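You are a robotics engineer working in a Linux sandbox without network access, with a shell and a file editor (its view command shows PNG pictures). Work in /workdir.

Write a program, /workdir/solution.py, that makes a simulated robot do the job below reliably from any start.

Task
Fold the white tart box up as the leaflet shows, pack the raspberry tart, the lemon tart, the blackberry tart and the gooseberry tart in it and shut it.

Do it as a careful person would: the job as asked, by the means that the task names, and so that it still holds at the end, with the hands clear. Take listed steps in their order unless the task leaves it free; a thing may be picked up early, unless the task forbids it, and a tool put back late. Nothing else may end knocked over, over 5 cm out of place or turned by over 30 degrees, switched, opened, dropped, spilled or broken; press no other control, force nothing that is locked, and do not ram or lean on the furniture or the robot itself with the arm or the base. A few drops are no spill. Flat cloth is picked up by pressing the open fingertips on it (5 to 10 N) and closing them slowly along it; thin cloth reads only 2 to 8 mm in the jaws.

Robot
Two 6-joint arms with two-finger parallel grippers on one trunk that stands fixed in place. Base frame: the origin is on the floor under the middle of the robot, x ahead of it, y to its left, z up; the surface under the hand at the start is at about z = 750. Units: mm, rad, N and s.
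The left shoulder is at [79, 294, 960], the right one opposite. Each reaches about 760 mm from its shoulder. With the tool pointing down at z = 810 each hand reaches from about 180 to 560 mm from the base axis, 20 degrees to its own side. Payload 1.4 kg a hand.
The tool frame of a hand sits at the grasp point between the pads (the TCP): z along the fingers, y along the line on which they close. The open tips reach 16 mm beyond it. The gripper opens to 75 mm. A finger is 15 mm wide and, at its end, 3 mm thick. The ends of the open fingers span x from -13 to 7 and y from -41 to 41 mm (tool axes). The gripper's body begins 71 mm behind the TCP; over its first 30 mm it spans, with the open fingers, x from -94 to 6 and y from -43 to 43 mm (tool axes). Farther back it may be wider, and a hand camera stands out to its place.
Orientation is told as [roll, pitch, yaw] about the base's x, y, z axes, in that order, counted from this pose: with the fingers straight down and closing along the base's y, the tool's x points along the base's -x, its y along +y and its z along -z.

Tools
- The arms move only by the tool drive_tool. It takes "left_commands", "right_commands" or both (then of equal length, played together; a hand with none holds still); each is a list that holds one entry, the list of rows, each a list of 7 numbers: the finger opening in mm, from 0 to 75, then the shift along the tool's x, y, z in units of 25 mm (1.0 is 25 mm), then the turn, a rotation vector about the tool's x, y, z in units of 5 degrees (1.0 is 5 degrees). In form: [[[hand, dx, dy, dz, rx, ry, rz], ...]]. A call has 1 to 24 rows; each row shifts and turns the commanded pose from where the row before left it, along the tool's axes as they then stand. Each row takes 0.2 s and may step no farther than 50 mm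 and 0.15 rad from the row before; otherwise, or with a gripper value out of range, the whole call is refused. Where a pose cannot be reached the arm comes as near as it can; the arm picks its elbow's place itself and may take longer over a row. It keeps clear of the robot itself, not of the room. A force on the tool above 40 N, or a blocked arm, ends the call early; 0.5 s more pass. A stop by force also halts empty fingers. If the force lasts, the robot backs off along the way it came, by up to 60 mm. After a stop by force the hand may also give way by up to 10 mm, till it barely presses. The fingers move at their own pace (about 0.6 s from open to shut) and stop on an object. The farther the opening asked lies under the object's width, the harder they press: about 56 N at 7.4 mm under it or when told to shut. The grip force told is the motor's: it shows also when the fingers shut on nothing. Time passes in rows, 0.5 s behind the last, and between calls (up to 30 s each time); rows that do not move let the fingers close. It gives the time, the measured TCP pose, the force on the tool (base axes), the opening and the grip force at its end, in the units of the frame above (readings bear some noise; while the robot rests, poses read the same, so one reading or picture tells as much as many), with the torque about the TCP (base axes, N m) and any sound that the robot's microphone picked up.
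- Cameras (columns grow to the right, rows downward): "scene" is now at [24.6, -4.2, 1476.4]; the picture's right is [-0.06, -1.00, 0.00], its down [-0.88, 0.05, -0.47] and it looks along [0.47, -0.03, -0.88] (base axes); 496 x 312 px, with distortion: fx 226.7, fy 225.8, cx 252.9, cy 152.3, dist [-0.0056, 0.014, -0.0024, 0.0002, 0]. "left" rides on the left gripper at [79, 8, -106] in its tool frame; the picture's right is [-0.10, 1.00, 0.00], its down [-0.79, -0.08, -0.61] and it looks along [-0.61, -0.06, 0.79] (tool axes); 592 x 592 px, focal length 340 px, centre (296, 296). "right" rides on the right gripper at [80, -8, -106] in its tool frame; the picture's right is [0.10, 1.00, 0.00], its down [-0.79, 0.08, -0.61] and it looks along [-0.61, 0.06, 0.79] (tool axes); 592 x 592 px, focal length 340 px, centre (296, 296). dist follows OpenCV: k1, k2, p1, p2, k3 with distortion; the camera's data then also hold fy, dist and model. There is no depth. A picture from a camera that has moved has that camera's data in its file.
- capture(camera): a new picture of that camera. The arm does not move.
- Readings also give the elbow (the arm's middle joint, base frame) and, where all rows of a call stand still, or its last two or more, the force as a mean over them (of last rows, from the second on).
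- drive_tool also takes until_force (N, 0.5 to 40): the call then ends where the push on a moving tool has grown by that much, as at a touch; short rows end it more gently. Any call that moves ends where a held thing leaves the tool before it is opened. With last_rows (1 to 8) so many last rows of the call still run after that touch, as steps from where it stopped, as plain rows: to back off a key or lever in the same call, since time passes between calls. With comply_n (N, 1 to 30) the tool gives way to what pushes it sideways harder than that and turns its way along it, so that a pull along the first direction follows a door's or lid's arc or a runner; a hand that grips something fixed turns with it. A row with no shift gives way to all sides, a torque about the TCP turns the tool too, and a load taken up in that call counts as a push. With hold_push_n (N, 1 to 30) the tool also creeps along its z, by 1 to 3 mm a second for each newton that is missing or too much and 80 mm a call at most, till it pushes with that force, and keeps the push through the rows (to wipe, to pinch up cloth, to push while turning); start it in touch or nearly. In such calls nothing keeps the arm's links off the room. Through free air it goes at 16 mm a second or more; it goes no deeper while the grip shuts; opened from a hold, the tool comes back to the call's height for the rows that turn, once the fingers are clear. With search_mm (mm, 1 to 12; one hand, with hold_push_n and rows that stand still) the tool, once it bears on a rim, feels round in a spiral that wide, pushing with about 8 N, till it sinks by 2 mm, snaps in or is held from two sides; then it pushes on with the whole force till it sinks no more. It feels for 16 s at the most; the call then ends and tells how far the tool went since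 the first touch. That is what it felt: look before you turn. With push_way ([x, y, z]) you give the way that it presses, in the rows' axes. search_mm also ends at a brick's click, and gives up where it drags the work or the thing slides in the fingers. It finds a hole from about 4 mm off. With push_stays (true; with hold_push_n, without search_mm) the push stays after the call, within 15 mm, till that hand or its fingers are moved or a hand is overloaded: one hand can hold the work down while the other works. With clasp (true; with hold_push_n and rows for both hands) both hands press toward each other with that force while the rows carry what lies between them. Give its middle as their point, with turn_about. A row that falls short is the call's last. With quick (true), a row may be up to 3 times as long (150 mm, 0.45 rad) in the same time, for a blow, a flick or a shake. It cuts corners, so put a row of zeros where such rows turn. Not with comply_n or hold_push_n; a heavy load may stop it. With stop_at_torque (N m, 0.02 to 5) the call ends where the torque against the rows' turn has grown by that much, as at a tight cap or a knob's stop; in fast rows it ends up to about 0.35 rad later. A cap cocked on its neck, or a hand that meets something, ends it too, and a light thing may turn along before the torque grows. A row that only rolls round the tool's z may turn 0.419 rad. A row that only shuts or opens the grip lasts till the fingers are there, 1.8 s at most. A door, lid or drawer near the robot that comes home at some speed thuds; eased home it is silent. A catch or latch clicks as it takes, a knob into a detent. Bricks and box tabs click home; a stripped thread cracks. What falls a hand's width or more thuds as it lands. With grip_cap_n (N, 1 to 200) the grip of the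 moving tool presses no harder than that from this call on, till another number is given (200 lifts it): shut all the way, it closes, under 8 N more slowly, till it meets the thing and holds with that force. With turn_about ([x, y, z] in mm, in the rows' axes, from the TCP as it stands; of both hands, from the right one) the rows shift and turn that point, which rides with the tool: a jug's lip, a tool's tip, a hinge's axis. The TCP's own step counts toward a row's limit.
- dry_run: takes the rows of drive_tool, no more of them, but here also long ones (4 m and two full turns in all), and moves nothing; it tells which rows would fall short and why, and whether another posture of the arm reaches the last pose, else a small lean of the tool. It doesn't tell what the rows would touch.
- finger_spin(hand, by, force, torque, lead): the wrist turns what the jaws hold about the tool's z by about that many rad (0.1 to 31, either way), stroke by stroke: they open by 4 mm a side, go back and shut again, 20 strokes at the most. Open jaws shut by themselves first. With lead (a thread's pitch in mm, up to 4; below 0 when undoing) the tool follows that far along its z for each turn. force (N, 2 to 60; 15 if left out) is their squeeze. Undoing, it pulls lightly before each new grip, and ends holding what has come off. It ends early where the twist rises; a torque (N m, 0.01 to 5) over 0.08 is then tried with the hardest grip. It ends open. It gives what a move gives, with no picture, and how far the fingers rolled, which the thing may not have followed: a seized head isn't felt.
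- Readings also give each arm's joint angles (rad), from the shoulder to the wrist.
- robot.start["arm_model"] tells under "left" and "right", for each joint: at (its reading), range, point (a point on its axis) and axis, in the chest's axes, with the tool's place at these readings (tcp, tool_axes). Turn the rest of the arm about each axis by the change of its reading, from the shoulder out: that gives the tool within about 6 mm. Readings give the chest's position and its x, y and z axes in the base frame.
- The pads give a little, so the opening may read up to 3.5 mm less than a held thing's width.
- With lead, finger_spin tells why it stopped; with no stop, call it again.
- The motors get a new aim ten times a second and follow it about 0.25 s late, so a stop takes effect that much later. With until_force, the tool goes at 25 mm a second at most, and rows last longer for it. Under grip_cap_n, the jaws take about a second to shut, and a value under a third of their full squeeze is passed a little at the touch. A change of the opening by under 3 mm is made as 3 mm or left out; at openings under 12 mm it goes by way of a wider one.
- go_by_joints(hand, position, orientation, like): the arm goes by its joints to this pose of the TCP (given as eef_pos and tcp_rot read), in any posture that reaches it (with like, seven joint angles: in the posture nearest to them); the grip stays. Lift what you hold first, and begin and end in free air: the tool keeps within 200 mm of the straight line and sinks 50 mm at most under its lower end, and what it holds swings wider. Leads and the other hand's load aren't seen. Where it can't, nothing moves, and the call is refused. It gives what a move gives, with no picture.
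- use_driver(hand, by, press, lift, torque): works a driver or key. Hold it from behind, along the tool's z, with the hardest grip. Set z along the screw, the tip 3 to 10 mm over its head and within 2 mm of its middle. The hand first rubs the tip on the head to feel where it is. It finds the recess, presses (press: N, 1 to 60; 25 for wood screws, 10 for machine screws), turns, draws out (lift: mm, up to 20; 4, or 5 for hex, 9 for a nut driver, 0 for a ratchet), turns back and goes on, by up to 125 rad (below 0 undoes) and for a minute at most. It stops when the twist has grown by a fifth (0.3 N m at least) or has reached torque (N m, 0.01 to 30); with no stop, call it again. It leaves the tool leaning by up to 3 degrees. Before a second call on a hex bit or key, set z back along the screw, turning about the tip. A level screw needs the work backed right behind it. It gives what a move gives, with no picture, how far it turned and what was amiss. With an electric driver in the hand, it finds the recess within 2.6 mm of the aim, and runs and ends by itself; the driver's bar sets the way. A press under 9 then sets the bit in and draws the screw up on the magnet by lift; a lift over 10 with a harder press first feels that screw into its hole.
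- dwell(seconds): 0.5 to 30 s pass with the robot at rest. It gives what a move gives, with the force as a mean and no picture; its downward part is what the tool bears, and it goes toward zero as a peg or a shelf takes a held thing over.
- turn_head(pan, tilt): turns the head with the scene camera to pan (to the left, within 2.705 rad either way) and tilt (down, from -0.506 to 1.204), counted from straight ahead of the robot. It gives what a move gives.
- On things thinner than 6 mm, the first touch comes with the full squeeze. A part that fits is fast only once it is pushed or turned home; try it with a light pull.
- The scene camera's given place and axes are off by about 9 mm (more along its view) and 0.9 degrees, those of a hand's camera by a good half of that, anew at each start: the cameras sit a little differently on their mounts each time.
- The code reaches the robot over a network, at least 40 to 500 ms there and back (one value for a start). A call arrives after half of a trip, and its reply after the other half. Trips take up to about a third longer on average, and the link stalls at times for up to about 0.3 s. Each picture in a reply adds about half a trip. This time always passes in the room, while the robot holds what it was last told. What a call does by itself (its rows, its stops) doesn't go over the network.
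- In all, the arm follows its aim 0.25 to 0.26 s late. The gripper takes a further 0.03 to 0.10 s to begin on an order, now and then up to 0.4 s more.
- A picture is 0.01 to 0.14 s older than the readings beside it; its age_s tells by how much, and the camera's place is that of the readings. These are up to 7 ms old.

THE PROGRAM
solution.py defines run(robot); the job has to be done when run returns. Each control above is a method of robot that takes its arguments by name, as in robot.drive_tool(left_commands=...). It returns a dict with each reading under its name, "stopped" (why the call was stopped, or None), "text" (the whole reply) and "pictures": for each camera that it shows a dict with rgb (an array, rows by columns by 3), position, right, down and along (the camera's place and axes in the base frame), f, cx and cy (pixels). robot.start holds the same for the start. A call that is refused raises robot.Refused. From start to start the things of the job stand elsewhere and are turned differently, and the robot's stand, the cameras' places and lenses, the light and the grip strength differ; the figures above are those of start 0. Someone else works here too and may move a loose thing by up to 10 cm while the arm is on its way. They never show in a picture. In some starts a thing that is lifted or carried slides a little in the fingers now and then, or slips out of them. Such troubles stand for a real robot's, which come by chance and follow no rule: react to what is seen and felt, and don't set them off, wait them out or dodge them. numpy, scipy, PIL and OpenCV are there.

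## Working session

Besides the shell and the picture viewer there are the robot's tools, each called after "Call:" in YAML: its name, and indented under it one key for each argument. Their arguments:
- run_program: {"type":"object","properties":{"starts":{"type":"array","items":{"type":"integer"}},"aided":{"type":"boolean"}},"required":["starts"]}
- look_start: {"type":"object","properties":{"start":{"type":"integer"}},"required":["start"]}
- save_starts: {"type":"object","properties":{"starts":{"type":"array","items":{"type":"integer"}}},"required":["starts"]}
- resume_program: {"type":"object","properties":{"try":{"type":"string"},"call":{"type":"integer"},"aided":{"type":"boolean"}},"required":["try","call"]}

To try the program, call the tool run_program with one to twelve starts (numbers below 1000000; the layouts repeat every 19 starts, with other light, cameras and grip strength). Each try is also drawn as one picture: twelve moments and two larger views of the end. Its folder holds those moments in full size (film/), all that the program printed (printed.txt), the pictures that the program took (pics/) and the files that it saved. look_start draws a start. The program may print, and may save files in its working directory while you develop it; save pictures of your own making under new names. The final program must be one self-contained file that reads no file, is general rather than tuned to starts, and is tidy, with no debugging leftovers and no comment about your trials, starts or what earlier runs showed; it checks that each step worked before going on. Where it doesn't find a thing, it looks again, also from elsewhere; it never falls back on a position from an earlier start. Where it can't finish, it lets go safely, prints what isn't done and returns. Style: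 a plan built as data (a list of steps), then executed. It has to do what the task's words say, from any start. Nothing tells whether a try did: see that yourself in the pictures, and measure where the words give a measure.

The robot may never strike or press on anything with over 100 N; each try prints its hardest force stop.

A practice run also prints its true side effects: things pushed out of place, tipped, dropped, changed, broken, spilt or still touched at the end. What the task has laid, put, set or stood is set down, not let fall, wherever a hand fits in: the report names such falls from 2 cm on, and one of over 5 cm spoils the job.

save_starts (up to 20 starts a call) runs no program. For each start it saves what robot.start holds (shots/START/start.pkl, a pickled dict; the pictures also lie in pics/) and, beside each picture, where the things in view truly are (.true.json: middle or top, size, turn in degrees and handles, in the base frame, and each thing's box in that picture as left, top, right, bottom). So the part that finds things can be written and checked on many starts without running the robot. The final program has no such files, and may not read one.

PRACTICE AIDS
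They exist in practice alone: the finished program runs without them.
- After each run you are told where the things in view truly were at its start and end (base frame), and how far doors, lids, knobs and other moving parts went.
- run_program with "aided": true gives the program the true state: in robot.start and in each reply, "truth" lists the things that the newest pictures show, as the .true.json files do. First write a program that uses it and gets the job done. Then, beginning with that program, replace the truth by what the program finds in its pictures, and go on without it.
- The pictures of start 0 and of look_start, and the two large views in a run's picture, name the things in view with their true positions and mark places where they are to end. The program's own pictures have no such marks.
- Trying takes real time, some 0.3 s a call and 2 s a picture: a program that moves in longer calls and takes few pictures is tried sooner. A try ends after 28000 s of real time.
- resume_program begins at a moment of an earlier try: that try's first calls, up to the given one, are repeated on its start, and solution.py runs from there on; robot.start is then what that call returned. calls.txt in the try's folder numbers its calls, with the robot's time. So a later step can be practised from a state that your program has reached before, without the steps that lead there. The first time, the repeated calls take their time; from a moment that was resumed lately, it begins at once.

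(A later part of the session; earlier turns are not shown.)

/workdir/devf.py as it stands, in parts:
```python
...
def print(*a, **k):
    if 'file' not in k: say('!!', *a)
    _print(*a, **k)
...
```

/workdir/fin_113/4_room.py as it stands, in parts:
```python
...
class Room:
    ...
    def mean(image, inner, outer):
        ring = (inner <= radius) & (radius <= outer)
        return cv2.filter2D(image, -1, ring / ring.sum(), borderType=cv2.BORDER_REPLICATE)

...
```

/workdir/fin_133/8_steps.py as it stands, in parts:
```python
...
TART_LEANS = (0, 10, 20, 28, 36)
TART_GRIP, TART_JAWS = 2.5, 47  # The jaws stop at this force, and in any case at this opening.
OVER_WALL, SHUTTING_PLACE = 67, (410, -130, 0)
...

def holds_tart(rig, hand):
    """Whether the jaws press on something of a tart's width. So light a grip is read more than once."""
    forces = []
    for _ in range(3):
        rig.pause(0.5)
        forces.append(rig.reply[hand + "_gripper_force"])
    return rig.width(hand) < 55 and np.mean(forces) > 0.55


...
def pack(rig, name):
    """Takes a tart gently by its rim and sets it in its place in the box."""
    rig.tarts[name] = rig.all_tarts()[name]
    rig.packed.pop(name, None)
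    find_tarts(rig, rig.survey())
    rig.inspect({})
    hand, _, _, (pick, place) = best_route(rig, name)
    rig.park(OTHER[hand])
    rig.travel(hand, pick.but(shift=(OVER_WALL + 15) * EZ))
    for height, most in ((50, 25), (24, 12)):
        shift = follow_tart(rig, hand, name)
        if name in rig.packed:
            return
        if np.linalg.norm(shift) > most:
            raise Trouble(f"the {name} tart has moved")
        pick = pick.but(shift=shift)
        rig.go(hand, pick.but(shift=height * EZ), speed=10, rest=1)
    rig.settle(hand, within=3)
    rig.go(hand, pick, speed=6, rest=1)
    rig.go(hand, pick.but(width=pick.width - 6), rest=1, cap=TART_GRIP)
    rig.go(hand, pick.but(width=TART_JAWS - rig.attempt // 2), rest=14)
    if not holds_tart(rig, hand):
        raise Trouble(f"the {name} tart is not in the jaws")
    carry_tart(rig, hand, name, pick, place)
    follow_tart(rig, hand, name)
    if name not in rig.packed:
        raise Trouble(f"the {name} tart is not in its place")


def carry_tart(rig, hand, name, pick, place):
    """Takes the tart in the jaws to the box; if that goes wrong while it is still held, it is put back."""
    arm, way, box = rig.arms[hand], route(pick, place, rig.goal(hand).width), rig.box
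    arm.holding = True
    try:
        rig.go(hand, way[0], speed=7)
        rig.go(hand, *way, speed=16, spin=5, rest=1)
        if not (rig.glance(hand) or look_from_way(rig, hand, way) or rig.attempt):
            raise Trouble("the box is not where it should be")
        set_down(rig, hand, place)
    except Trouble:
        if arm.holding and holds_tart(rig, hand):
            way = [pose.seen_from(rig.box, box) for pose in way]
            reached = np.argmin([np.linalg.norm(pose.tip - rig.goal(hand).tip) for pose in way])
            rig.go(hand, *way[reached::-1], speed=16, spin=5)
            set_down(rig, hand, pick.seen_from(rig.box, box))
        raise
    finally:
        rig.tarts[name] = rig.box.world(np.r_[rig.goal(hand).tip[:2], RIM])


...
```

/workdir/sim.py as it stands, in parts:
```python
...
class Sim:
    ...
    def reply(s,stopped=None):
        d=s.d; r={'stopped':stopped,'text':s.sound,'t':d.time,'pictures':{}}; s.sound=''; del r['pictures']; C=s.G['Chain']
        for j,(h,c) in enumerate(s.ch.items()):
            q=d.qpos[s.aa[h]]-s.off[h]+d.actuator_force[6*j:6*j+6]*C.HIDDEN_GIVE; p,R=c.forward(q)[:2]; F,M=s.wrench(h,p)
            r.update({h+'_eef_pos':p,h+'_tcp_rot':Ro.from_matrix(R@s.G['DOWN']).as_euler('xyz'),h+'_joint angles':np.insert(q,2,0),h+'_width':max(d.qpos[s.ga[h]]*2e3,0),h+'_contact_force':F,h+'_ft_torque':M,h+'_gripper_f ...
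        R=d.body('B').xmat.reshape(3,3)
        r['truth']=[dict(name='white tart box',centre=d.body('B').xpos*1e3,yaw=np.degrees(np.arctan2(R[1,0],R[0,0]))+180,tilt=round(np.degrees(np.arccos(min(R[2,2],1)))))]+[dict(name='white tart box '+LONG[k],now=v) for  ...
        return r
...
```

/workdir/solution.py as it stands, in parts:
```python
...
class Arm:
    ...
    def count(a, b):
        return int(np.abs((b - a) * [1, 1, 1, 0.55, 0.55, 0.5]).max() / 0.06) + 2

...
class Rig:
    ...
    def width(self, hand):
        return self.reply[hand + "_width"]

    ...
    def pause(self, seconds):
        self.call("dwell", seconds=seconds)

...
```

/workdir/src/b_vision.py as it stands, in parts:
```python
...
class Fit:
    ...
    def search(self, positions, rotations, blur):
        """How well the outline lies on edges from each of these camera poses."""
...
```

```bash
cd /workdir; cat runs/137_start1019/grip.txt; cat > g3.py <<'E'
import glob,re,numpy as np,collections,sys
D=collections.defaultdict(list); S=collections.defaultdict(list); JJ=collections.Counter(); UJ=collections.Counter()
for f in sorted(glob.glob(f'runs/{sys.argv[1]}_start*/grip.txt')):
    st=f.split('start')[1].split('/')[0]
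    for l in open(f):
        p=l.split()
        if p[0]=='#': name=p[2]
        if p[0]=='frame': print(st,l.strip(),end='; ')
        if p[0]=='trouble' or 'LOST' in l: print('\n',st,name,l.strip())
        if len(p[0])==1 and p[0].isupper():
            w,g=map(float,p[1].lstrip('J').split('/')); D[p[0]].append((w,g)); JJ[p[0]]+=p[1][0]=='J'
            m=re.search(r'slip \[(.*)\]',l)
            if m: S[p[0]].append([*map(int,m[1].split(',')),w]); UJ[p[0]]+='upJ' in l
print()
for m in D:
    a=np.array(D[m]); s=np.array(S[m])
    print(m,len(a),'J',JJ[m],'w',np.percentile(a[:,0],[0,2,10,50,90,100]),'G',np.percentile(a[:,1],[0,2,10,50,90,100]).round(1),'upJ',UJ[m],'n',len(s),'slipz',np.percentile(s[:,2],[0,5,25,50,100]))
E
python3 g3.py 137
```

```text
frame 0.35
# G raspberry left 0
G J50.1/1.1 50.1/0.6 up 50.1/0.9 slip [1, 2, 0] 50.1/0.2 LOST
pic G raspberry 53
# M lemon left 0
M J48.3/1.3 48.3/1.5 up 48.3/1.3 slip [0, 1, 0] 48.3/1.2
M J47.7/2.1
M J48.3/2.0 48.3/1.7 up 48.3/1.9 slip [0, 1, -1] 48.3/1.3
M J47.7/1.6
M J47.7/2.8 47.4/2.1 up 47.4/2.0 slip [-1, 1, 1] 47.4/2.4
M J48.0/1.8
M J47.4/2.4 47.4/2.4 up 47.4/1.9 slip [0, 0, 0] 47.4/1.7
M J48.0/1.2
M J48.3/1.4 48.3/1.9 up 48.3/1.5 slip [0, 0, 0] 48.3/1.2
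M J47.7/1.7
M J47.4/2.0 47.4/1.6 up 47.4/2.1 slip [0, 1, 0] 47.4/2.3
M J47.7/2.2
M J47.4/1.7 47.4/2.3 up 47.1/2.1 slip [0, 0, 0] 47.1/2.1
M J47.7/2.5
pic M lemon 169
# K blackberry left 0
K J50.1/1.2 50.1/0.3 up 49.8/0.0 slip [3, 14, -31] 49.8/0.1 LOST
pic K blackberry 189
# L gooseberry left 0
L J48.9/0.6 48.9/0.9 up 48.9/0.7 slip [0, 2, 0] 48.9/0.6
L J49.2/0.6
L J47.4/1.6 47.4/1.7 up 47.4/1.6 slip [-1, 0, 1] 47.4/1.6
L J48.6/0.7
L J49.2/0.9 49.2/0.9 up 48.9/0.6 slip [0, 2, 0] 49.2/0.7
L 49.2/0.2
L J48.3/1.4 48.3/0.7 up 48.3/1.0 slip [0, 0, 0] 48.3/1.4
L J48.6/1.1
L J49.2/1.2 49.2/0.7 up 49.2/1.2 slip [1, 1, 0] 49.2/0.9
L J48.3/0.8
L J48.6/1.1 48.6/0.8 up 48.6/1.2 slip [1, 1, 0] 48.6/0.8
L J48.6/0.8
L J49.2/0.5 49.2/0.9 up 49.2/0.5 slip [-1, 1, 0] 49.2/0.5
L 48.3/1.4
pic L gooseberry 301
1009 frame 0.27; 1015 frame 0.49; 1019 frame 0.35; 
 1019 raspberry G J50.1/1.1 50.1/0.6 up 50.1/0.9 slip [1, 2, 0] 50.1/0.2 LOST

 1019 blackberry K J50.1/1.2 50.1/0.3 up 49.8/0.0 slip [3, 14, -31] 49.8/0.1 LOST
111 frame 0.49; 114 frame 0.32; 2014 frame 0.57; 2021 frame 0.27; 2033 frame 0.49; 56 frame 0.49; 58 frame 0.62; 73 frame 0.22; 76 frame 0.46; 
K 155 J 103 w [48.2 48.4 48.6 50.  50.7 51.7] G [0.  0.2 0.3 0.9 1.6 2.7] upJ 2 n 78 slipz [-31.  -1.   0.   0.   2.]
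L 168 J 92 w [47.1  47.2  47.5  48.8  51.23 52.8 ] G [0.  0.1 0.5 1.1 2.1 2.9] upJ 5 n 84 slipz [-32.  -1.   0.   0.   2.]
G 155 J 103 w [48.3   48.308 48.6   49.8   50.4   51.7  ] G [0.1 0.1 0.4 0.9 1.6 2.9] upJ 0 n 78 slipz [-31.  -1.   0.   0.   1.]
M 168 J 130 w [47.2 47.2 47.4 48.4 49.3 50. ] G [0.1 0.2 0.5 1.2 2.3 2.8] upJ 1 n 84 slipz [-2.   -0.85  0.    0.    1.  ]
```

```bash
cd /workdir && grep -H "upJ\|slip \[[^]]*, -[0-9][0-9]\]\|slip \[[^]]*, -[3-9]\]" runs/137_start*/grip.txt | sed 's/runs.137_start//;s/.grip.txt//'; echo; grep -n "^G 5[12]\|^K 5[12]\|^L 5[2]" runs/137_start*/grip.txt | sed 's/runs.137_start//;s/.grip.txt//' | head -30; sed -n '/^== end/!p' runs/137_start1019/log.txt | grep -n -i "stop\|thud\|sound\|left the" | head -5; grep -n "^18[0-9] \|^5[0-3] " runs/137_start1019/calls.txt | cut -c1-200
```

```text
1009:L 52.6/1.2 52.6/1.6 upJJ 47.7/0.0 slip [2, 1, -32] 47.7/0.3
1019:K J50.1/1.2 50.1/0.3 up 49.8/0.0 slip [3, 14, -31] 49.8/0.1 LOST
111:L 51.1/1.7 51.1/1.2 upJJ 47.2/1.8 slip [-1, 1, -7] 47.6/2.5
114:K J50.2/1.2 50.2/0.6 upJJ 50.2/0.6 slip [-1, -1, 0] 50.2/0.3
2014:L 51.5/1.3 51.5/0.8 upJJ 49.6/0.0 slip [-1, 3, -31] 48.7/0.2
2021:M J49.3/2.6 49.0/1.4 upJJ 49.0/0.6 slip [-1, -1, -2] 49.0/1.6
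73:K 50.9/1.0 50.9/0.7 upJJ 49.9/0.2 slip [-2, -2, -31] 50.0/1.3
76:L 51.1/0.5 51.1/0.0 upJJ 47.4/1.8 slip [-2, -1, -1] 47.4/2.5
76:L 51.4/0.8 51.4/0.7 upJJ 47.2/0.0 slip [0, -1, -30] 47.2/0.0
76:G J50.4/0.4 50.4/0.7 up 50.4/0.0 slip [0, 0, -30] 50.4/0.5
76:G J50.4/0.5 50.4/0.1 up 50.4/0.1 slip [-1, -2, -31] 50.5/0.4

1009:8:K 51.0/1.1
1009:22:L 52.5/1.3
1009:25:L 52.1/0.8 52.1/0.8 up 52.1/1.3 slip [1, 0, 0] 52.1/1.3
1009:27:L 52.4/0.8 52.4/0.8 up 52.4/1.0 slip [1, 2, 1] 52.4/0.9
1009:28:L 52.5/0.7
1009:29:L 52.6/1.2 52.6/1.6 upJJ 47.7/0.0 slip [2, 1, -32] 47.7/0.3
111:39:K 51.1/1.5 51.1/1.5 up 51.1/1.0 slip [-1, -2, 0] 51.1/2.0
2033:20:L 52.0/0.3
2033:23:L 52.0/0.6 52.0/0.6 up 52.0/1.0 slip [1, -1, 1] 52.0/0.9
2033:27:L 52.0/1.0 52.0/1.0 up 52.0/0.9 slip [0, -2, 0] 52.0/0.9
58:23:G 51.0/1.7 51.0/2.0 up 51.0/2.6 slip [0, -2, 1] 51.0/2.2
58:28:G 51.7/1.6
58:60:K 51.2/1.4
58:61:K 51.7/1.5 51.4/1.4 up 51.7/1.9 slip [0, -1, -1] 51.7/1.9
58:63:K 51.4/1.6 51.4/2.0 up 51.2/1.3 slip [0, 0, -1] 50.6/2.3
73:59:K 51.7/1.1 51.7/1.3 up 51.7/1.1 slip [-1, 1, 1] 51.7/1.7
73:61:K 51.3/2.7 51.3/2.2 up 51.3/2.5 slip [0, 1, 1] 51.3/2.3
73:63:K 51.1/2.4 51.1/2.2 up 51.1/2.1 slip [-1, 2, 1] 51.1/2.5
76:35:L 52.8/0.5 52.8/1.0 up 52.8/0.6 slip [-1, 0, 1] 47.9/0.1
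38:!#44 stopped in row 5 (left hand): the held thing left the tool; the commanded pose is now the measured one
58:!#64 stopped in row 5 (left hand): the held thing left the tool; the commanded pose is now the measured one
67:!#74 stopped in row 4 (left hand): the held thing left the tool; the commanded pose is now the measured one
71:!#79 stopped in row 4 (left hand): the held thing left the tool; the commanded pose is now the measured one
80:!#89 stopped in row 4 (left hand): the held thing left the tool; the commanded pose is now the measured one
50:50 88.0 s dwell
51:51 89.6 s drive_tool
52:52 92.5 s drive_tool
53:53 93.9 s drive_tool
180:180 308.8 s drive_tool
181:181 310.4 s drive_tool
182:182 311.7 s drive_tool
183:183 313.9 s drive_tool
184:184 314.8 s go_by_joints
185:185 317.6 s drive_tool
186:186 318.8 s dwell
187:187 320.4 s drive_tool
188:188 323.3 s drive_tool
189:189 324.8 s drive_tool
```

```bash
cd /workdir && sed -n 1,110p fin/4_room.py; cat fin/9_plan.py | sed -n '/^def let_go/,$p'; grep -n "def glance" -A32 fin/*.py | cut -d- -f3- | head -60
```

```text
# ---------------------------------------------------------------- the table and the things on it

TART_RADIUS, RIM, SHEET = 26.5, 21.5, 85.0  # A tart's radius and top, and half of the baking sheet's side.


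def plan_grid(centre, reach, step, height):
    """A square of level points; the first index goes along x."""
    span = spread_of(reach, step)
    x, y = np.meshgrid(centre[0] + span, centre[1] + span, indexing="ij")
    return np.dstack([x, y, np.full(x.shape, float(height))])


def opened(mask, size):
    return binary_opening(mask, np.ones((size, size), bool))


def large(mask, cells):
    """Those patches of a mask that have at least so many cells."""
    patches = label(mask)[0]
    return mask & (np.bincount(patches.ravel())[patches] >= cells)


def best_run(votes, inside):
    """The ends of that stretch round an index whose votes sum highest."""
    total = np.r_[0, np.cumsum(votes)]
    return total[:inside].argmin(), inside + total[inside:].argmax()


def peak(scores):
    return np.unravel_index(scores.argmax(), scores.shape)


def lay_out(view, points):
    """A picture's logarithm at level points, and its edges as complex numbers that turn twice as fast as they do."""
    columns, rows = np.moveaxis(view.project(points).astype(np.float32), -1, 0)
    image = cv2.GaussianBlur(np.log(cv2.remap(view.rgb, columns, rows, cv2.INTER_LINEAR) + np.float32(25)), (0, 0), 0.7)
    slopes = np.gradient(image, axis=0) + 1j * np.gradient(image, axis=1)
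    return image, (slopes ** 2).sum(2) / ((np.abs(slopes) ** 2).sum(2) + 0.004) * view.shows(points)


def match(edges, pattern):
    """How well the edges round each point follow a pattern, up to 1."""
    pattern = pattern / abs(pattern).sum()
    return cv2.filter2D(edges.real, -1, pattern.real) + cv2.filter2D(edges.imag, -1, pattern.imag)


class Room:
    """A map of the table top and of what stands on it besides the box."""

    STEP = 5.0
    GROUND = plan_grid((400, -100), 750, STEP, TABLE)

    def __init__(self, view, box, shape):
        pixels, seen = view.project(self.GROUND), view.shows(self.GROUND, border=8)
        card = self.card = view.at(binary_dilation(view.silhouette(box, shape), np.ones((7, 7), bool)), pixels)
        green, blue = np.moveaxis(view.at(view.tint, pixels) - view.wood, -1, 0)
        contrast = view.white - view.wood
        plain = (np.abs(green - blue * contrast[0] / contrast[1]) < 0.1) & (blue > -0.45) & ~view.at(view.dark, pixels)
        glaring = view.at(view.rgb[..., 0], pixels) > 248
        pale = cv2.medianBlur(blue, 5) / max(contrast[1], 0.15)
        wood = opened(seen & plain & (pale < 0.42), 4)
        sheen = opened(seen & (plain & (pale < 0.68) | glaring & (pale > 0) & (pale < 0.8)), 4)
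        votes = np.select([~seen | card, wood, plain], [0.05, 1.0, -0.25], -1.0)
        row, column = self.cells(box.origin)
        right, left = best_run(np.where(sheen & (votes < 0), 0.3, votes)[row - 20:row + 60].sum(0), column)
        front = best_run(votes[:, right:left].sum(1), row)[0]
        table = np.zeros(wood.shape, bool)
        table[front:, right:left] = True
        self.depth = (distance_transform_edt(table) - distance_transform_edt(~table)) * self.STEP
        self.things, pallid = (opened(seen & ~part & ~card & (self.depth > 15), 6) for part in (sheen, wood))
        self.bare, self.obstacles = table & ~pallid & (self.GROUND[..., 0] < 800), []

    def find_sheet(self, view, last):
        """The place of the square baking sheet near its last one, by the edges of its rim."""
        points, offsets = plan_grid(last.origin, 250, 2.0, TABLE + 8), plan_grid((0, 0), 124, 2.0, 0) @ [1, 1j, 0]
        edges = lay_out(view, points)[1] * (~self.card & (self.depth > 8))[self.cells(points)]
        near, best, top = np.linalg.norm(points - last.origin, axis=-1) < 130, last, 0.33
        for yaw in range(0, 90, 2):
            turned = offsets * np.exp(-1j * np.radians(yaw))
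            x, y = abs(turned.real), abs(turned.imag)
            rim = np.clip(1 - abs(np.maximum(x, y) - SHEET + 2) / 4, 0, 1) * np.sign(x - y)
            scores = match(edges, rim * np.exp(2j * np.radians(yaw))) * near
            if scores.max() > top:
                best, top = Frame(*points[peak(scores)][:2], yaw), scores.max()
        return best

    def sort_things(self, sheet, tarts):
        """Takes the sheet, the tarts and what lies about them as low; all else, with its pale fringe, as tall."""
        low = np.abs(sheet.local(self.GROUND)[..., :2]).max(-1) < SHEET + 3
        for tart in tarts:
            low |= np.linalg.norm(self.GROUND[..., :2] - tart[:2], axis=-1) < TART_RADIUS + 3
        low |= self.things & (distance_transform_edt(~low) * self.STEP < 60)
        tall = large(self.things & ~low, 600)
        tall |= ~self.bare & ~low & (self.depth > 15) & (distance_transform_edt(~tall) * self.STEP < 80)
        self.bare &= ~low
        self.obstacles = [(distance_transform_edt(~part) * self.STEP, TABLE + height)
                          for part, height in ((low, 25), (tall, 280)) if part.any()]

    def cells(self, points):
        cells = (points[..., :2] - self.GROUND[0, 0, :2]) / self.STEP + 0.5
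        return tuple(np.moveaxis(np.clip(cells, 0, len(self.GROUND) - 1).astype(int), -1, 0))

    def is_wood(self, points):
        return self.bare[self.cells(points)]

    def gap(self, balls):
        """How far balls are from the things on the table."""
        gaps, cells = np.full(balls.shape[:-1], 200.0), self.cells(balls)
        for chart, top in self.obstacles:
            gaps = np.minimum(gaps, np.hypot(chart[cells], np.maximum(balls[..., 2] - top, 0)) - balls[..., 3])
def let_go(rig):
    """Opens the hands where they are and draws them back into free air."""
    for hand, arm in rig.arms.items():
        arm.holding = False
        if not rig.is_parked(hand):
            with suppress(Trouble):
                pose = rig.where(hand)
                wide = pose.but(width=min(max(pose.width + 14, 60), 75))
                rig.go(hand, pose.but(width=pose.width + 14), wide, rest=3, cap=200)
                rig.go(hand, wide.back(45), wide.back(45).but(shift=25 * EZ), speed=10)


def recover(rig, step):
    """Lets go and looks how things stand; says whether that has become clear."""
    let_go(rig)
    names = [name for name in (*step.wanted, *step.moved) if name not in SIDES + EARS or rig.shape[name] < 77]
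    unsure = {name: (-22, min(rig.shape[name] + 45, 88)) if name in EARS else (0, step.wanted.get(name, 74) + 28)
              for name in names}
    with suppress(*SETBACKS):
        if step.look:
            step.look(rig)
        elif rig.tints:
            rig.survey(unsure)
            rig.inspect(unsure, 20, 6)
        return True
    return False


def carry_out(rig, step):
    """Tries a step until it is seen to have worked; says whether it has."""
    for attempt in range(5):
        rig.attempt = attempt
        try:
            step.action(rig, *step.arguments)
        except SETBACKS as trouble:
            print(f"{step.name}: {trouble}")
            if not (recover(rig, step) and step.wanted):
                continue
        if all(rig.shape[name] >= least - 2 * attempt for name, least in step.wanted.items()):
            return True
    return False


def run(robot):
    rig = Rig(robot)
    for i, step in enumerate(PLAN):
        if not carry_out(rig, step):
            let_go(rig)
            print("Not done:", "; ".join(rest.name for rest in PLAN[i:]))
            break
    else:
        print("The box is folded, packed and shut.")
    with suppress(*SETBACKS):
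        rig.park(*HANDS)
fin/6_rig.py:265:    def glance(self, hand, reach=15, swing=4):
        """A sighting from nearby, where too little may show to trust its angles; gives the shape seen, if any."""
        known = self.shape
        with suppress(Trouble):
            self.sight(hand, reach, swing)
            seen, self.shape = self.shape, known
            return seen
        return None

    def expect_box(self, hand):
        """The glance before a hand goes in. Only after two failed attempts does it go in without seeing the box."""
        box, seen = self.box, self.glance(hand, 25, 6)
        if self.attempt < 2 and (not seen or self.box.distance(box) > 24):
            self.box = box
            raise Trouble("the box is not where it should be")
        return self.shape.but({hinge: seen[hinge] for hinge in HINGES if seen})

    def prospect(self, hand, pose, unsure=()):
        """The doubt about the box that a picture from this pose would leave, and a likeness of that picture."""
        view, arm, pose = copy(self.last_views[hand]), self.arms[hand], pose.seen_from(WORLD, self.box)
        view.pose = arm.camera_on(WORLD.world(pose.tip) - pose.rotation @ TIP, pose.rotation, arm.errors)
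        view.back(self.room.is_wood)
        view.dark = view.hidden
        doubts, length = Fit(view, self.box, self.shape, [30, 30, 8], dict.fromkeys(unsure, 10.0)).foresee()
        return doubts[2:].sum() + doubts[:2].sum() / 4 + 1500 / (length + 1), view

    def vantages(self, hand, unsure):
        """Poses from which this hand's camera can measure the unsure creases, each with the doubt that it leaves."""
        target = np.mean([self.shape.point(name, PANELS[name].hinge) for name in unsure] + [np.zeros(3)], 0)
        options, rated = [], []
        distances = (310, 400, 470) if self.other_shapes else (310, 400)
        for yaw, (lean, slant), far in product(range(0, 360, 30), ((-10, 40), (5, 22), (10, 35), (30, 20)), distances):
            rotation = attitude(yaw, lean)
```

```bash
cd /workdir && sed -n '/^Disc\|^def find_discs/,/^def name_tarts/p' fin/4_room.py; sed -n '/^def name_tarts/,$p' fin/4_room.py; grep -n "FILLINGS *=" -A3 fin/*.py; cat mp.py; ls runs/134_start1019/pics | tail -60 | grep -v json | tr '\n' ' '; cat runs/134_start1019/printed.txt; cat runs/134_start1019/pics/$(ls runs/134_start1019/pics | grep json | tail -1)
```

```text
Disc = namedtuple("Disc", "roundness middle tint")


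def find_discs(view, centre, reach, height, least):
    """Things of a tart's size at this height that are at least so round, by the edges of their filling and rim."""
    points, offsets = plan_grid(centre, reach + 40, 1.0, height), plan_grid((0, 0), 28, 1.0, 0) @ [1, 1j, 0]
    (image, edges), seen = lay_out(view, points), view.shows(points)
    rings = np.interp(abs(offsets), (18.5, 20.7, 22.5, 24, 26, 28), (0, 1, 0, 0, 0.7, 0))
    roundness = match(edges, rings * np.exp(2j * np.angle(offsets)))
    roundness *= seen & (np.linalg.norm(points[..., :2] - centre[:2], axis=-1) < reach)
    light, discs = image.max(2), []
    while len(discs) < 20 and roundness.max() > least:
        middle = points[peak(roundness)]
        radius = np.linalg.norm(points - middle, axis=-1)
        filling, ground = seen & (radius < 16), (29 < radius) & (radius < 38)
        tint = np.maximum(view.at(view.tint, view.project(points[filling])) - view.white, -1.1).mean(0)
        darkness = np.clip(1.2 * (np.median(light[ground]) - light[filling].mean()), -0.1, 0.6)
        discs.append(Disc(roundness.max(), middle, np.r_[tint, darkness]))
        roundness[radius < 45] = 0
    return discs


def likeness(disc, name):
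    """How much a spot looks like this tart, whose colour may be faded by glare; above zero it may be it."""
    tint, spread = np.array(FILLINGS[name])
    shares = np.linspace(0.3, 1, 8)
    faded = tint * np.c_[shares, shares, np.sqrt(shares)]
    misses = np.linalg.norm((disc.tint - faded) / spread, axis=1) + 1.5 * (1 - shares)
    return min(disc.roundness, 0.42) - 0.1 - 0.06 * misses.min()


def name_tarts(discs, haunts):
def name_tarts(discs, haunts):
    """Shares the tarts' names out among the spots by their colour and by where they may be; gives their middles."""
    worths = np.zeros((len(FILLINGS), len(discs) + len(FILLINGS)))
    for (i, name), (k, disc) in product(enumerate(FILLINGS), enumerate(discs)):
        moved = min(np.linalg.norm((disc.middle - place)[:2]) for place in haunts[name])
        worths[i, k] = likeness(disc, name) - np.interp(moved, (65, 130, 220), (0, 0.13, 0.35))
    return {name: discs[k].middle for name, k in zip(FILLINGS, linear_sum_assignment(-worths)[1]) if k < len(discs)}
fin/4_room.py:115:FILLINGS = {"raspberry": ((-0.9, -1.0, 0), (0.17, 0.15, 0.15)),
fin/4_room.py-116-            "lemon": ((-0.16, -0.8, -0.05), (0.055, 0.3, 0.15)),
fin/4_room.py-117-            "blackberry": ((-0.47, -0.28, 0.45), (0.14, 0.14, 0.2)),
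fin/4_room.py-118-            "gooseberry": ((0.06, -0.85, 0.05), (0.055, 0.25, 0.2))}
import sys,glob,os
from PIL import Image,ImageDraw
W=int(sys.argv[1]); C=int(sys.argv[2]); ims=[]
for a in sys.argv[3:]:
    r,ns=a.split(':')
    for n in ns.split(','):
        p=glob.glob(f"runs/{r.replace('/','_start')}/pics/{int(n):03d}_*.png")[0]
        im=Image.open(p).convert('RGB'); im=im.resize((W,W*im.size[1]//im.size[0]),Image.LANCZOS)
        ImageDraw.Draw(im).text((4,4),f'{r} {os.path.basename(p)}',fill=(0,0,255)); ims.append(im)
M=Image.new('RGB',(C*W,-(-len(ims)//C)*W))
for i,im in enumerate(ims): M.paste(im,(i%C*W,i//C*W))
M.save(os.environ.get('O','v/a.png'))
496_right.png 498_right.png 500_scene.png 503_right.png 505_right.png 530_scene.png 532_right.png 534_scene.png 536_right.png 539_right.png 541_right.png 554_right.png 560_right.png 562_scene.png 564_right.png 567_left.png 569_left.png 582_left.png 588_left.png 590_left.png 593_right.png 595_scene.png 597_right.png 599_right.png 601_right.png 608_right.png 638_scene.png 640_right.png 647_scene.png 649_right.png pack the blackberry tart: stopped in row 19 (right hand): the held thing left the tool; the commanded pose is now the measured one
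The box is folded, packed and shut.
{"position": [180.0, -223.9, 966.5], "right": [-0.0909, 0.9931, -0.074], "down": [0.3893, 0.1038, 0.9153], "along": [0.9166, 0.0544, -0.3961], "f": 339.9, "cx": 296.0, "cy": 296.0, "age_s": 0.024}
```

```bash
cd /workdir && python3 mp.py 300 5 134/1019:539,541,554,560,564,567,569,582,588,590,593,597,599,601,608; grep -A1 -B1 "^55[0-9] " runs/134_start1019/calls.txt | head -14; for s in 1015 2014 2033; do grep -h "left the tool" runs/134_start$s/printed.txt; done; grep -h "left the tool\|jaws" runs/133_start*/printed.txt runs/132_start*/printed.txt
```

```text
549 1441.8 s drive_tool
550 1444.6 s drive_tool
551 1448.4 s drive_tool
552 1448.6 s capture
553 1452.8 s drive_tool
554 1456.9 s drive_tool
555 1459.5 s drive_tool
556 1464.8 s drive_tool
557 1470.4 s drive_tool
558 1475.0 s drive_tool
559 1477.5 s drive_tool
560 1479.8 s drive_tool
pack the raspberry tart: stopped in row 14 (left hand): the held thing left the tool; the commanded pose is now the measured one
pack the raspberry tart: stopped in row 1 (right hand): the held thing left the tool; the commanded pose is now the measured one
pack the blackberry tart: stopped in row 6 (left hand): the held thing left the tool; the commanded pose is now the measured one
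pack the raspberry tart: stopped in row 5 (right hand): the held thing left the tool; the commanded pose is now the measured one
pack the raspberry tart: the raspberry tart is not in the jaws
pack the raspberry tart: stopped in row 10 (left hand): the held thing left the tool; the commanded pose is now the measured one
pack the raspberry tart: stopped in row 1 (right hand): the held thing left the tool; the commanded pose is now the measured one
pack the raspberry tart: stopped in row 5 (right hand): the held thing left the tool; the commanded pose is now the measured one
```

View /workdir/v/a.png

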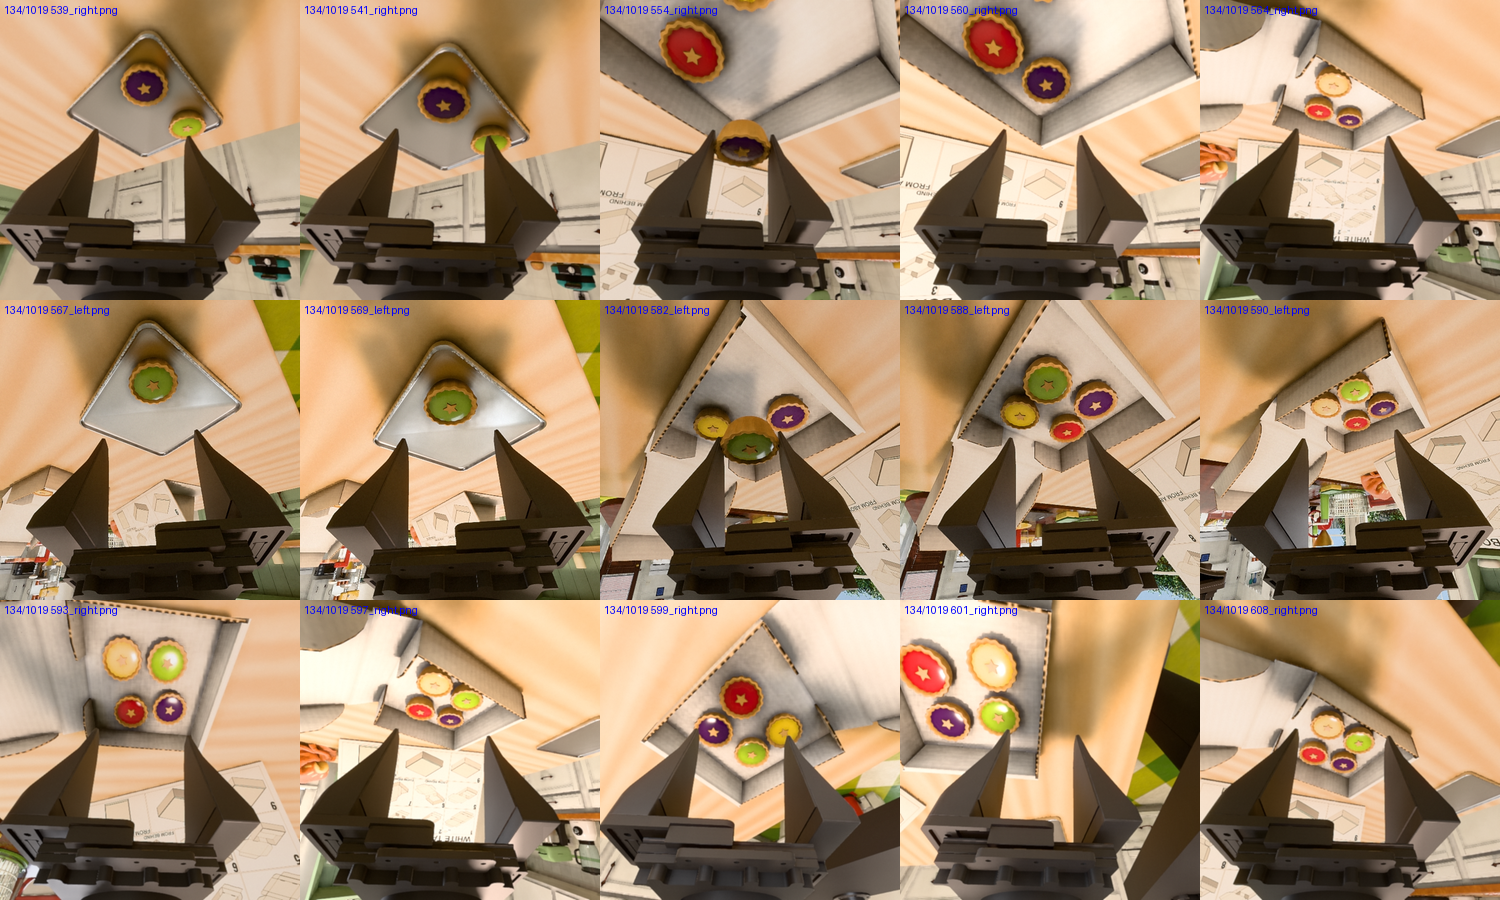

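```bash
cd /workdir && cat ld.py; sed -n '/^class View/,/def silhouette/p' fin/3_vision.py; grep -n "def view" -A22 fin/6_rig.py; grep -n "^TIP\|^CAMERA\|^TART_LEANS\|^TABLE\|^SLOTS" fin/*.py; grep -n "def where" -A8 fin/6_rig.py; grep -n "def sight" -A22 fin/6_rig.py; cat > g4.py <<'E'
import glob,re,numpy as np,collections
D=collections.defaultdict(list)
for f in sorted(glob.glob('runs/137_start*/grip.txt')):
    for l in open(f):
        if 'slip' in l and 'LOST' not in l and int(re.search(r'(-?\d+)\]',l)[1])>-9:
            g=[float(x) for x in re.findall(r'/(\d+\.\d)',l)]; D[l[0]].append(g)
for m in D:
    a=np.array(D[m]); print(m,np.sort(a[:,:3].mean(1))[:12].round(2),'sd',a.std(1,ddof=1).mean().round(2))
E
python3 g4.py; grep -h "^[EFGH] 6" runs/136_start*/grip.txt | awk '{split($2,a,"/"); print a[2]}' | sort | uniq -c
```

```text
import glob,pickle,json,time,sys
for f in sorted(glob.glob('/workdir/fin/[0-9]*.py')): exec(compile(open(f).read(),f,'exec'))
np.set_printoptions(linewidth=200,suppress=True,precision=1)
def start_of(s): return pickle.load(open(f'/workdir/shots/{s}/start.pkl','rb'))
def truth_of(s): return {t['name']:t for cam in ('right','left','scene') for t in json.load(open(f'/workdir/shots/{s}/pics/000_{cam}.true.json'))['things']}
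def mont(t,n,f='/workdir/v/a.png'):
    t=t+[t[0]*0]*(-len(t)%n); cv2.imwrite(f,np.vstack([np.hstack(t[i:i+n]) for i in range(0,len(t),n)]))
def rig_of(run,step):
    import zlib,io,builtins
    g=globals(); g['_CLS']={k:v for k,v in g.items() if isinstance(v,type)}; builtins.DEVG=g
    class U(pickle.Unpickler):
        def persistent_load(s,pid): return None
    r=U(io.BytesIO(zlib.decompress(open(sorted(glob.glob('/workdir/runs/'+run.replace('/','_start')+('' if '/' in run else '*')+f'/ck_{step:02d}_*.pkl'))[-1],'rb').read()))).load()[0]
    r.__dict__.setdefault('locked',HEMMED if r.clicks>=2 else {}); r.sheet is None or r.sort_things(); return r
def recs(run):
    f=open(sorted(glob.glob('/workdir/runs/'+run.replace('/','_start')+('' if '/' in run else '*')+'/rec.pkl'))[-1],'rb')
    while True:
        try: yield pickle.load(f)
        except EOFError: break
def view_of(o):
    rgb=cv2.imdecode(o['png'],1); e,a=o['pose']
    v=View(dict(f=o['focal'],cx=o['centre'][0],cy=o['centre'][1],rgb=rgb,position=e,right=a[:,0],down=a[:,1],along=a[:,2]))
    un=lambda b:np.unpackbits(b)[:rgb.shape[0]*rgb.shape[1]].reshape(rgb.shape[:2])>0
    v.hidden=un(o['hidden']); v.backed=un(o['backed']); v.back=lambda f:None; v.grade(None,o['usual']); del v.back
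    return v
class View:
    """A picture without distortion, its camera's pose and how unsure that is (rad, mm)."""

    def __init__(self, picture):
        self.focal = float(picture["f"])
        self.centre = np.array([picture["cx"], picture["cy"]], float)
        self.rgb = np.ascontiguousarray(picture["rgb"])
        if "dist" in picture:
            lens = np.array([[self.focal, 0, self.centre[0]], [0, picture["fy"], self.centre[1]], [0, 0, 1]])
            plain = np.array([[self.focal, 0, self.centre[0]], [0, self.focal, self.centre[1]], [0, 0, 1]])
            self.rgb = cv2.undistort(self.rgb, lens, np.array(picture["dist"], float), None, plain)
        axes = np.array([picture["right"], picture["down"], picture["along"]]).T
        self.pose, self.spread = (np.array(picture["position"], float), orthonormal(axes)), np.repeat([0.02, 5.0], 3)
        self.size = np.array(self.rgb.shape[1::-1])
        light = np.log(cv2.GaussianBlur(self.rgb.astype(np.float32), (0, 0), 0.7) + 10)
        # Green and blue against red: these tell the card from the wood also in shadows.
        self.tint = light[..., 1:] - light[..., :1]
        bright = light.max(2)
        self.dark = binary_dilation(bright < np.percentile(bright, 75) - 1.0, np.ones((3, 3), bool))
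        self.hidden, self.backed = np.zeros(self.rgb.shape[:2], bool), np.ones(self.rgb.shape[:2], bool)
        self.tone, self.wood, self.white = None, np.array([-0.22, -0.6]), np.array([-0.08, -0.2])

    def project(self, points, pose=None):
        return project(points, pose or self.pose, self.focal, self.centre)

    def at(self, image, pixels):
        """An image's values at these pixels, or at the nearest ones in it."""
        columns, rows = np.moveaxis(np.clip(pixels + 0.5, 0, self.size - 1).astype(int), -1, 0)
        return image[rows, columns]

    def shows(self, points, pose=None, border=4):
        """Whether points lie in the picture and not behind the robot."""
        pixels = self.project(points, pose)
        return ((pixels > border) & (pixels < self.size - 1 - border)).all(-1) & ~self.at(self.hidden, pixels)

    def hide(self, balls):
        """Marks what these balls cover."""
        mask, depths = self.hidden.astype(np.uint8), (balls[:, :3] - self.pose[0]) @ self.pose[1][:, 2]
        for pixel, depth, radius in zip(self.project(balls[:, :3]), depths, balls[:, 3]):
            if depth > radius + 5:
                stretch = np.hypot(1, np.linalg.norm(pixel - self.centre) / self.focal)
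                if stretch < 3:
                    size = int(self.focal * radius * stretch / np.sqrt(depth ** 2 - radius ** 2)) + 1
                    cv2.circle(mask, (int(pixel[0]), int(pixel[1])), size, 1, -1)
        self.hidden = mask > 0

    def back(self, is_wood):
        """Finds the pixels with bare table behind them."""
        pixels = np.stack(np.meshgrid(*(np.arange(3.5, count, 8) for count in self.size)), -1)
        rays = np.dstack([(pixels - self.centre) / self.focal, np.ones(pixels.shape[:2])]) @ self.pose[1].T
        wood = is_wood(self.pose[0] + rays * (TABLE - self.pose[0][2]) / np.minimum(rays[..., 2:], -1e-3))
        self.backed = cv2.resize(wood.astype(np.uint8), tuple(self.size), interpolation=cv2.INTER_NEAREST) > 0

    def grade(self, is_wood, usual=None):
        """Sets the tone: 0 for wood, 1 for card. Where one of them hardly shows, the camera's usual tints serve."""
        self.back(is_wood)
        tints = self.tint[self.backed & ~self.hidden & ~self.dark & (self.tint[..., 1] > -1.1)]
        if len(tints) > 500:
            level = np.percentile(tints[:, 1], [8, 97]).mean()
            self.wood, self.white = (np.median(tints[side * (tints[:, 1] - level) >= 0], 0) for side in (-1, 1))
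        if usual is not None and (len(tints) <= 500 or np.abs([self.wood, self.white] - usual).max() > 0.12):
            self.wood, self.white = usual
        self.tone = (self.tint[..., 1] - self.wood[1]) / max(self.white[1] - self.wood[1], 0.15)

    @cached_property
    def vivid(self):
        """The pixels that have far more colour than the wood, as pastry and most fillings do."""
        return self.tone < -0.5

    @cached_property
    def votes(self):
        """For each pixel, from -1 to 1, how much it speaks for card standing before the table."""
        votes = np.clip((self.tone - 0.45) * 5, -1, 1) * ~(self.hidden | self.dark)
        return np.where(self.backed, votes, np.minimum(votes, 0))

    def bright_part(self, box, shape, pose=None):
        """The pixels that are sure to look like card."""
        shaded = shape.shaded(box.local((pose or self.pose)[0]))
        return self.silhouette(box, shape, pose) & ~self.silhouette(box, shape, pose, shaded)

    def silhouette(self, box, shape, pose=None, names=PANELS):
239:    def view(self, camera):
240-        """A new picture, with its camera where the calibration has it and the arms masked."""
241-        self.call("capture", camera=camera)
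242-        view = View(self.reply["pictures"][camera])
243-        if camera in HANDS:
244-            arm, q, width = self.arms[camera], self.joints(camera), self.width(camera)
245-            position, rotation = arm.true_pose(q)
246-            view.pose = arm.camera_on(position, rotation, arm.errors)
247-            view.hide(np.r_[arm.balls(q, width)[:22] + [0, 0, 0, 1.5], [np.r_[position, 0.8 * width * arm.holding]]])
248-            view.hidden[450:] = True
249-            self.last_views[camera] = copy(view)
250-        elif self.eye:
251-            view.pose, view.spread = self.eye, np.repeat([0.004, 1.5], 3)
252-        for hand in set(HANDS) - {camera}:
253-            view.hide(self.arms[hand].cover(self.joints(hand), self.width(hand)))
254-        view.grade(self.room.is_wood if self.room else before_robot, self.tints.get(camera))
255-        return view
256-
257-    def sight(self, hand, reach=25, swing=6, unsure=None):
258-        """Finds the box, and the unsure creases' angles, in a hand's picture; corrects the hand by it."""
259-        view, arm = self.view(hand), self.arms[hand]
260-        fit = locate(view, self.box, self.shape, reach, swing, unsure or {})
261-        tip = WORLD.world(arm.pose_at(self.joints(hand), 0).tip)
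fin/1_chain.py:17:TABLE = 750.0
fin/1_chain.py:20:TIP = np.array([1.0, 0.0, 16.0])
fin/1_chain.py:21:CAMERA = np.array([79.0, 0.0, -122.0])
fin/8_steps.py:537:SLOTS = {"raspberry": (34, -36), "lemon": (-34, -36), "blackberry": (34, 32), "gooseberry": (-34, 32)}
fin/8_steps.py:538:TART_LEANS = (0, 10, 20, 28, 36)
72:    def where(self, hand):
73-        """The pose that the hand has got to."""
74-        return self.in_box(hand, self.arms[hand].pose_at(self.joints(hand), self.width(hand)))
75-
76-    def miss(self, hand):
77-        """From the finger tips' goal to where they are."""
78-        return self.where(hand).tip - self.goal(hand).tip
79-
80-    def lag(self, hand):
257:    def sight(self, hand, reach=25, swing=6, unsure=None):
258-        """Finds the box, and the unsure creases' angles, in a hand's picture; corrects the hand by it."""
259-        view, arm = self.view(hand), self.arms[hand]
260-        fit = locate(view, self.box, self.shape, reach, swing, unsure or {})
261-        tip = WORLD.world(arm.pose_at(self.joints(hand), 0).tip)
262-        arm.offset = fit.pose[0] + fit.pose[1] @ view.pose[1].T @ (tip - view.pose[0]) - tip
263-        self.box, self.shape = fit.box, fit.shape.but(self.locked)
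264-
265-    def glance(self, hand, reach=15, swing=4):
266-        """A sighting from nearby, where too little may show to trust its angles; gives the shape seen, if any."""
267-        known = self.shape
268-        with suppress(Trouble):
269-            self.sight(hand, reach, swing)
270-            seen, self.shape = self.shape, known
271-            return seen
272-        return None
273-
274-    def expect_box(self, hand):
275-        """The glance before a hand goes in. Only after two failed attempts does it go in without seeing the box."""
276-        box, seen = self.box, self.glance(hand, 25, 6)
277-        if self.attempt < 2 and (not seen or self.box.distance(box) > 24):
278-            self.box = box
279-            raise Trouble("the box is not where it should be")
K [0.2  0.33 0.33 0.4  0.43 0.47 0.5  0.5  0.53 0.57 0.57 0.6 ] sd 0.26
L [0.4  0.4  0.53 0.57 0.57 0.6  0.6  0.6  0.63 0.67 0.7  0.7 ] sd 0.31
G [0.3  0.3  0.37 0.37 0.37 0.4  0.4  0.47 0.47 0.47 0.5  0.5 ] sd 0.28
M [0.23 0.3  0.4  0.43 0.5  0.57 0.6  0.6  0.67 0.7  0.73 0.73] sd 0.29
     82 0.0
     62 0.1
     14 0.2
      1 0.7
      1 3.1
```

```bash
cd /workdir && python3 - <<'E'
p='fin/8_steps.py'; s=open(p).read()
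def rep(a,b):
    global s
    assert s.count(a)==1,a
    s=s.replace(a,b)
rep('TART_GRIP, TART_JAWS = 2.5, 47  # The jaws stop at this force, and in any case at this opening.',
    'TART_GRIP, TART_JAWS = 2.5, 49  # The jaws stop at this force or this opening; they may pass it for a moment.')
rep('''def holds_tart(rig, hand):
    """Whether the jaws press on something of a tart's width. So light a grip is read more than once."""
    forces = []
    for _ in range(3):
        rig.pause(0.5)
        forces.append(rig.reply[hand + "_gripper_force"])
    return rig.width(hand) < 55 and np.mean(forces) > 0.55
''','''def holds_tart(rig, hand, force, readings):
    """Whether the jaws press with this force on something of a tart's width. So light a grip takes several readings."""
    forces = []
    for _ in range(readings):
        rig.pause(0.5)
        forces.append(rig.reply[hand + "_gripper_force"])
    return rig.width(hand) < 55 and np.mean(forces) > force
''')
rep('if not holds_tart(rig, hand):','if not holds_tart(rig, hand, 0.4, 3):')
rep('if arm.holding and holds_tart(rig, hand):','if arm.holding and holds_tart(rig, hand, 0.18, 6):')
open(p,'w').write(s)
E
grep -n "holds_tart" devf.py; python3 b.py final && cp solution.py final_138.py && rm -rf fin_138 && cp -r fin fin_138 && diff final_133.py final_138.py; awk 'length>120' solution.py | wc -l; python3 -m pyflakes solution.py 2>&1 | head
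```

```text
2133c2133
< TART_GRIP, TART_JAWS = 2.5, 47  # The jaws stop at this force, and in any case at this opening.
---
> TART_GRIP, TART_JAWS = 2.5, 49  # The jaws stop at this force or this opening; they may pass it for a moment.
2231,2232c2231,2232
< def holds_tart(rig, hand):
<     """Whether the jaws press on something of a tart's width. So light a grip is read more than once."""
---
> def holds_tart(rig, hand, force, readings):
>     """Whether the jaws press with this force on something of a tart's width. So light a grip takes several readings."""
2234c2234
<     for _ in range(3):
---
>     for _ in range(readings):
2237c2237
<     return rig.width(hand) < 55 and np.mean(forces) > 0.55
---
>     return rig.width(hand) < 55 and np.mean(forces) > force
2272c2272
<     if not holds_tart(rig, hand):
---
>     if not holds_tart(rig, hand, 0.4, 3):
2291c2291
<         if arm.holding and holds_tart(rig, hand):
---
>         if arm.holding and holds_tart(rig, hand, 0.18, 6):
0
python3.13: No module named pyflakes
```

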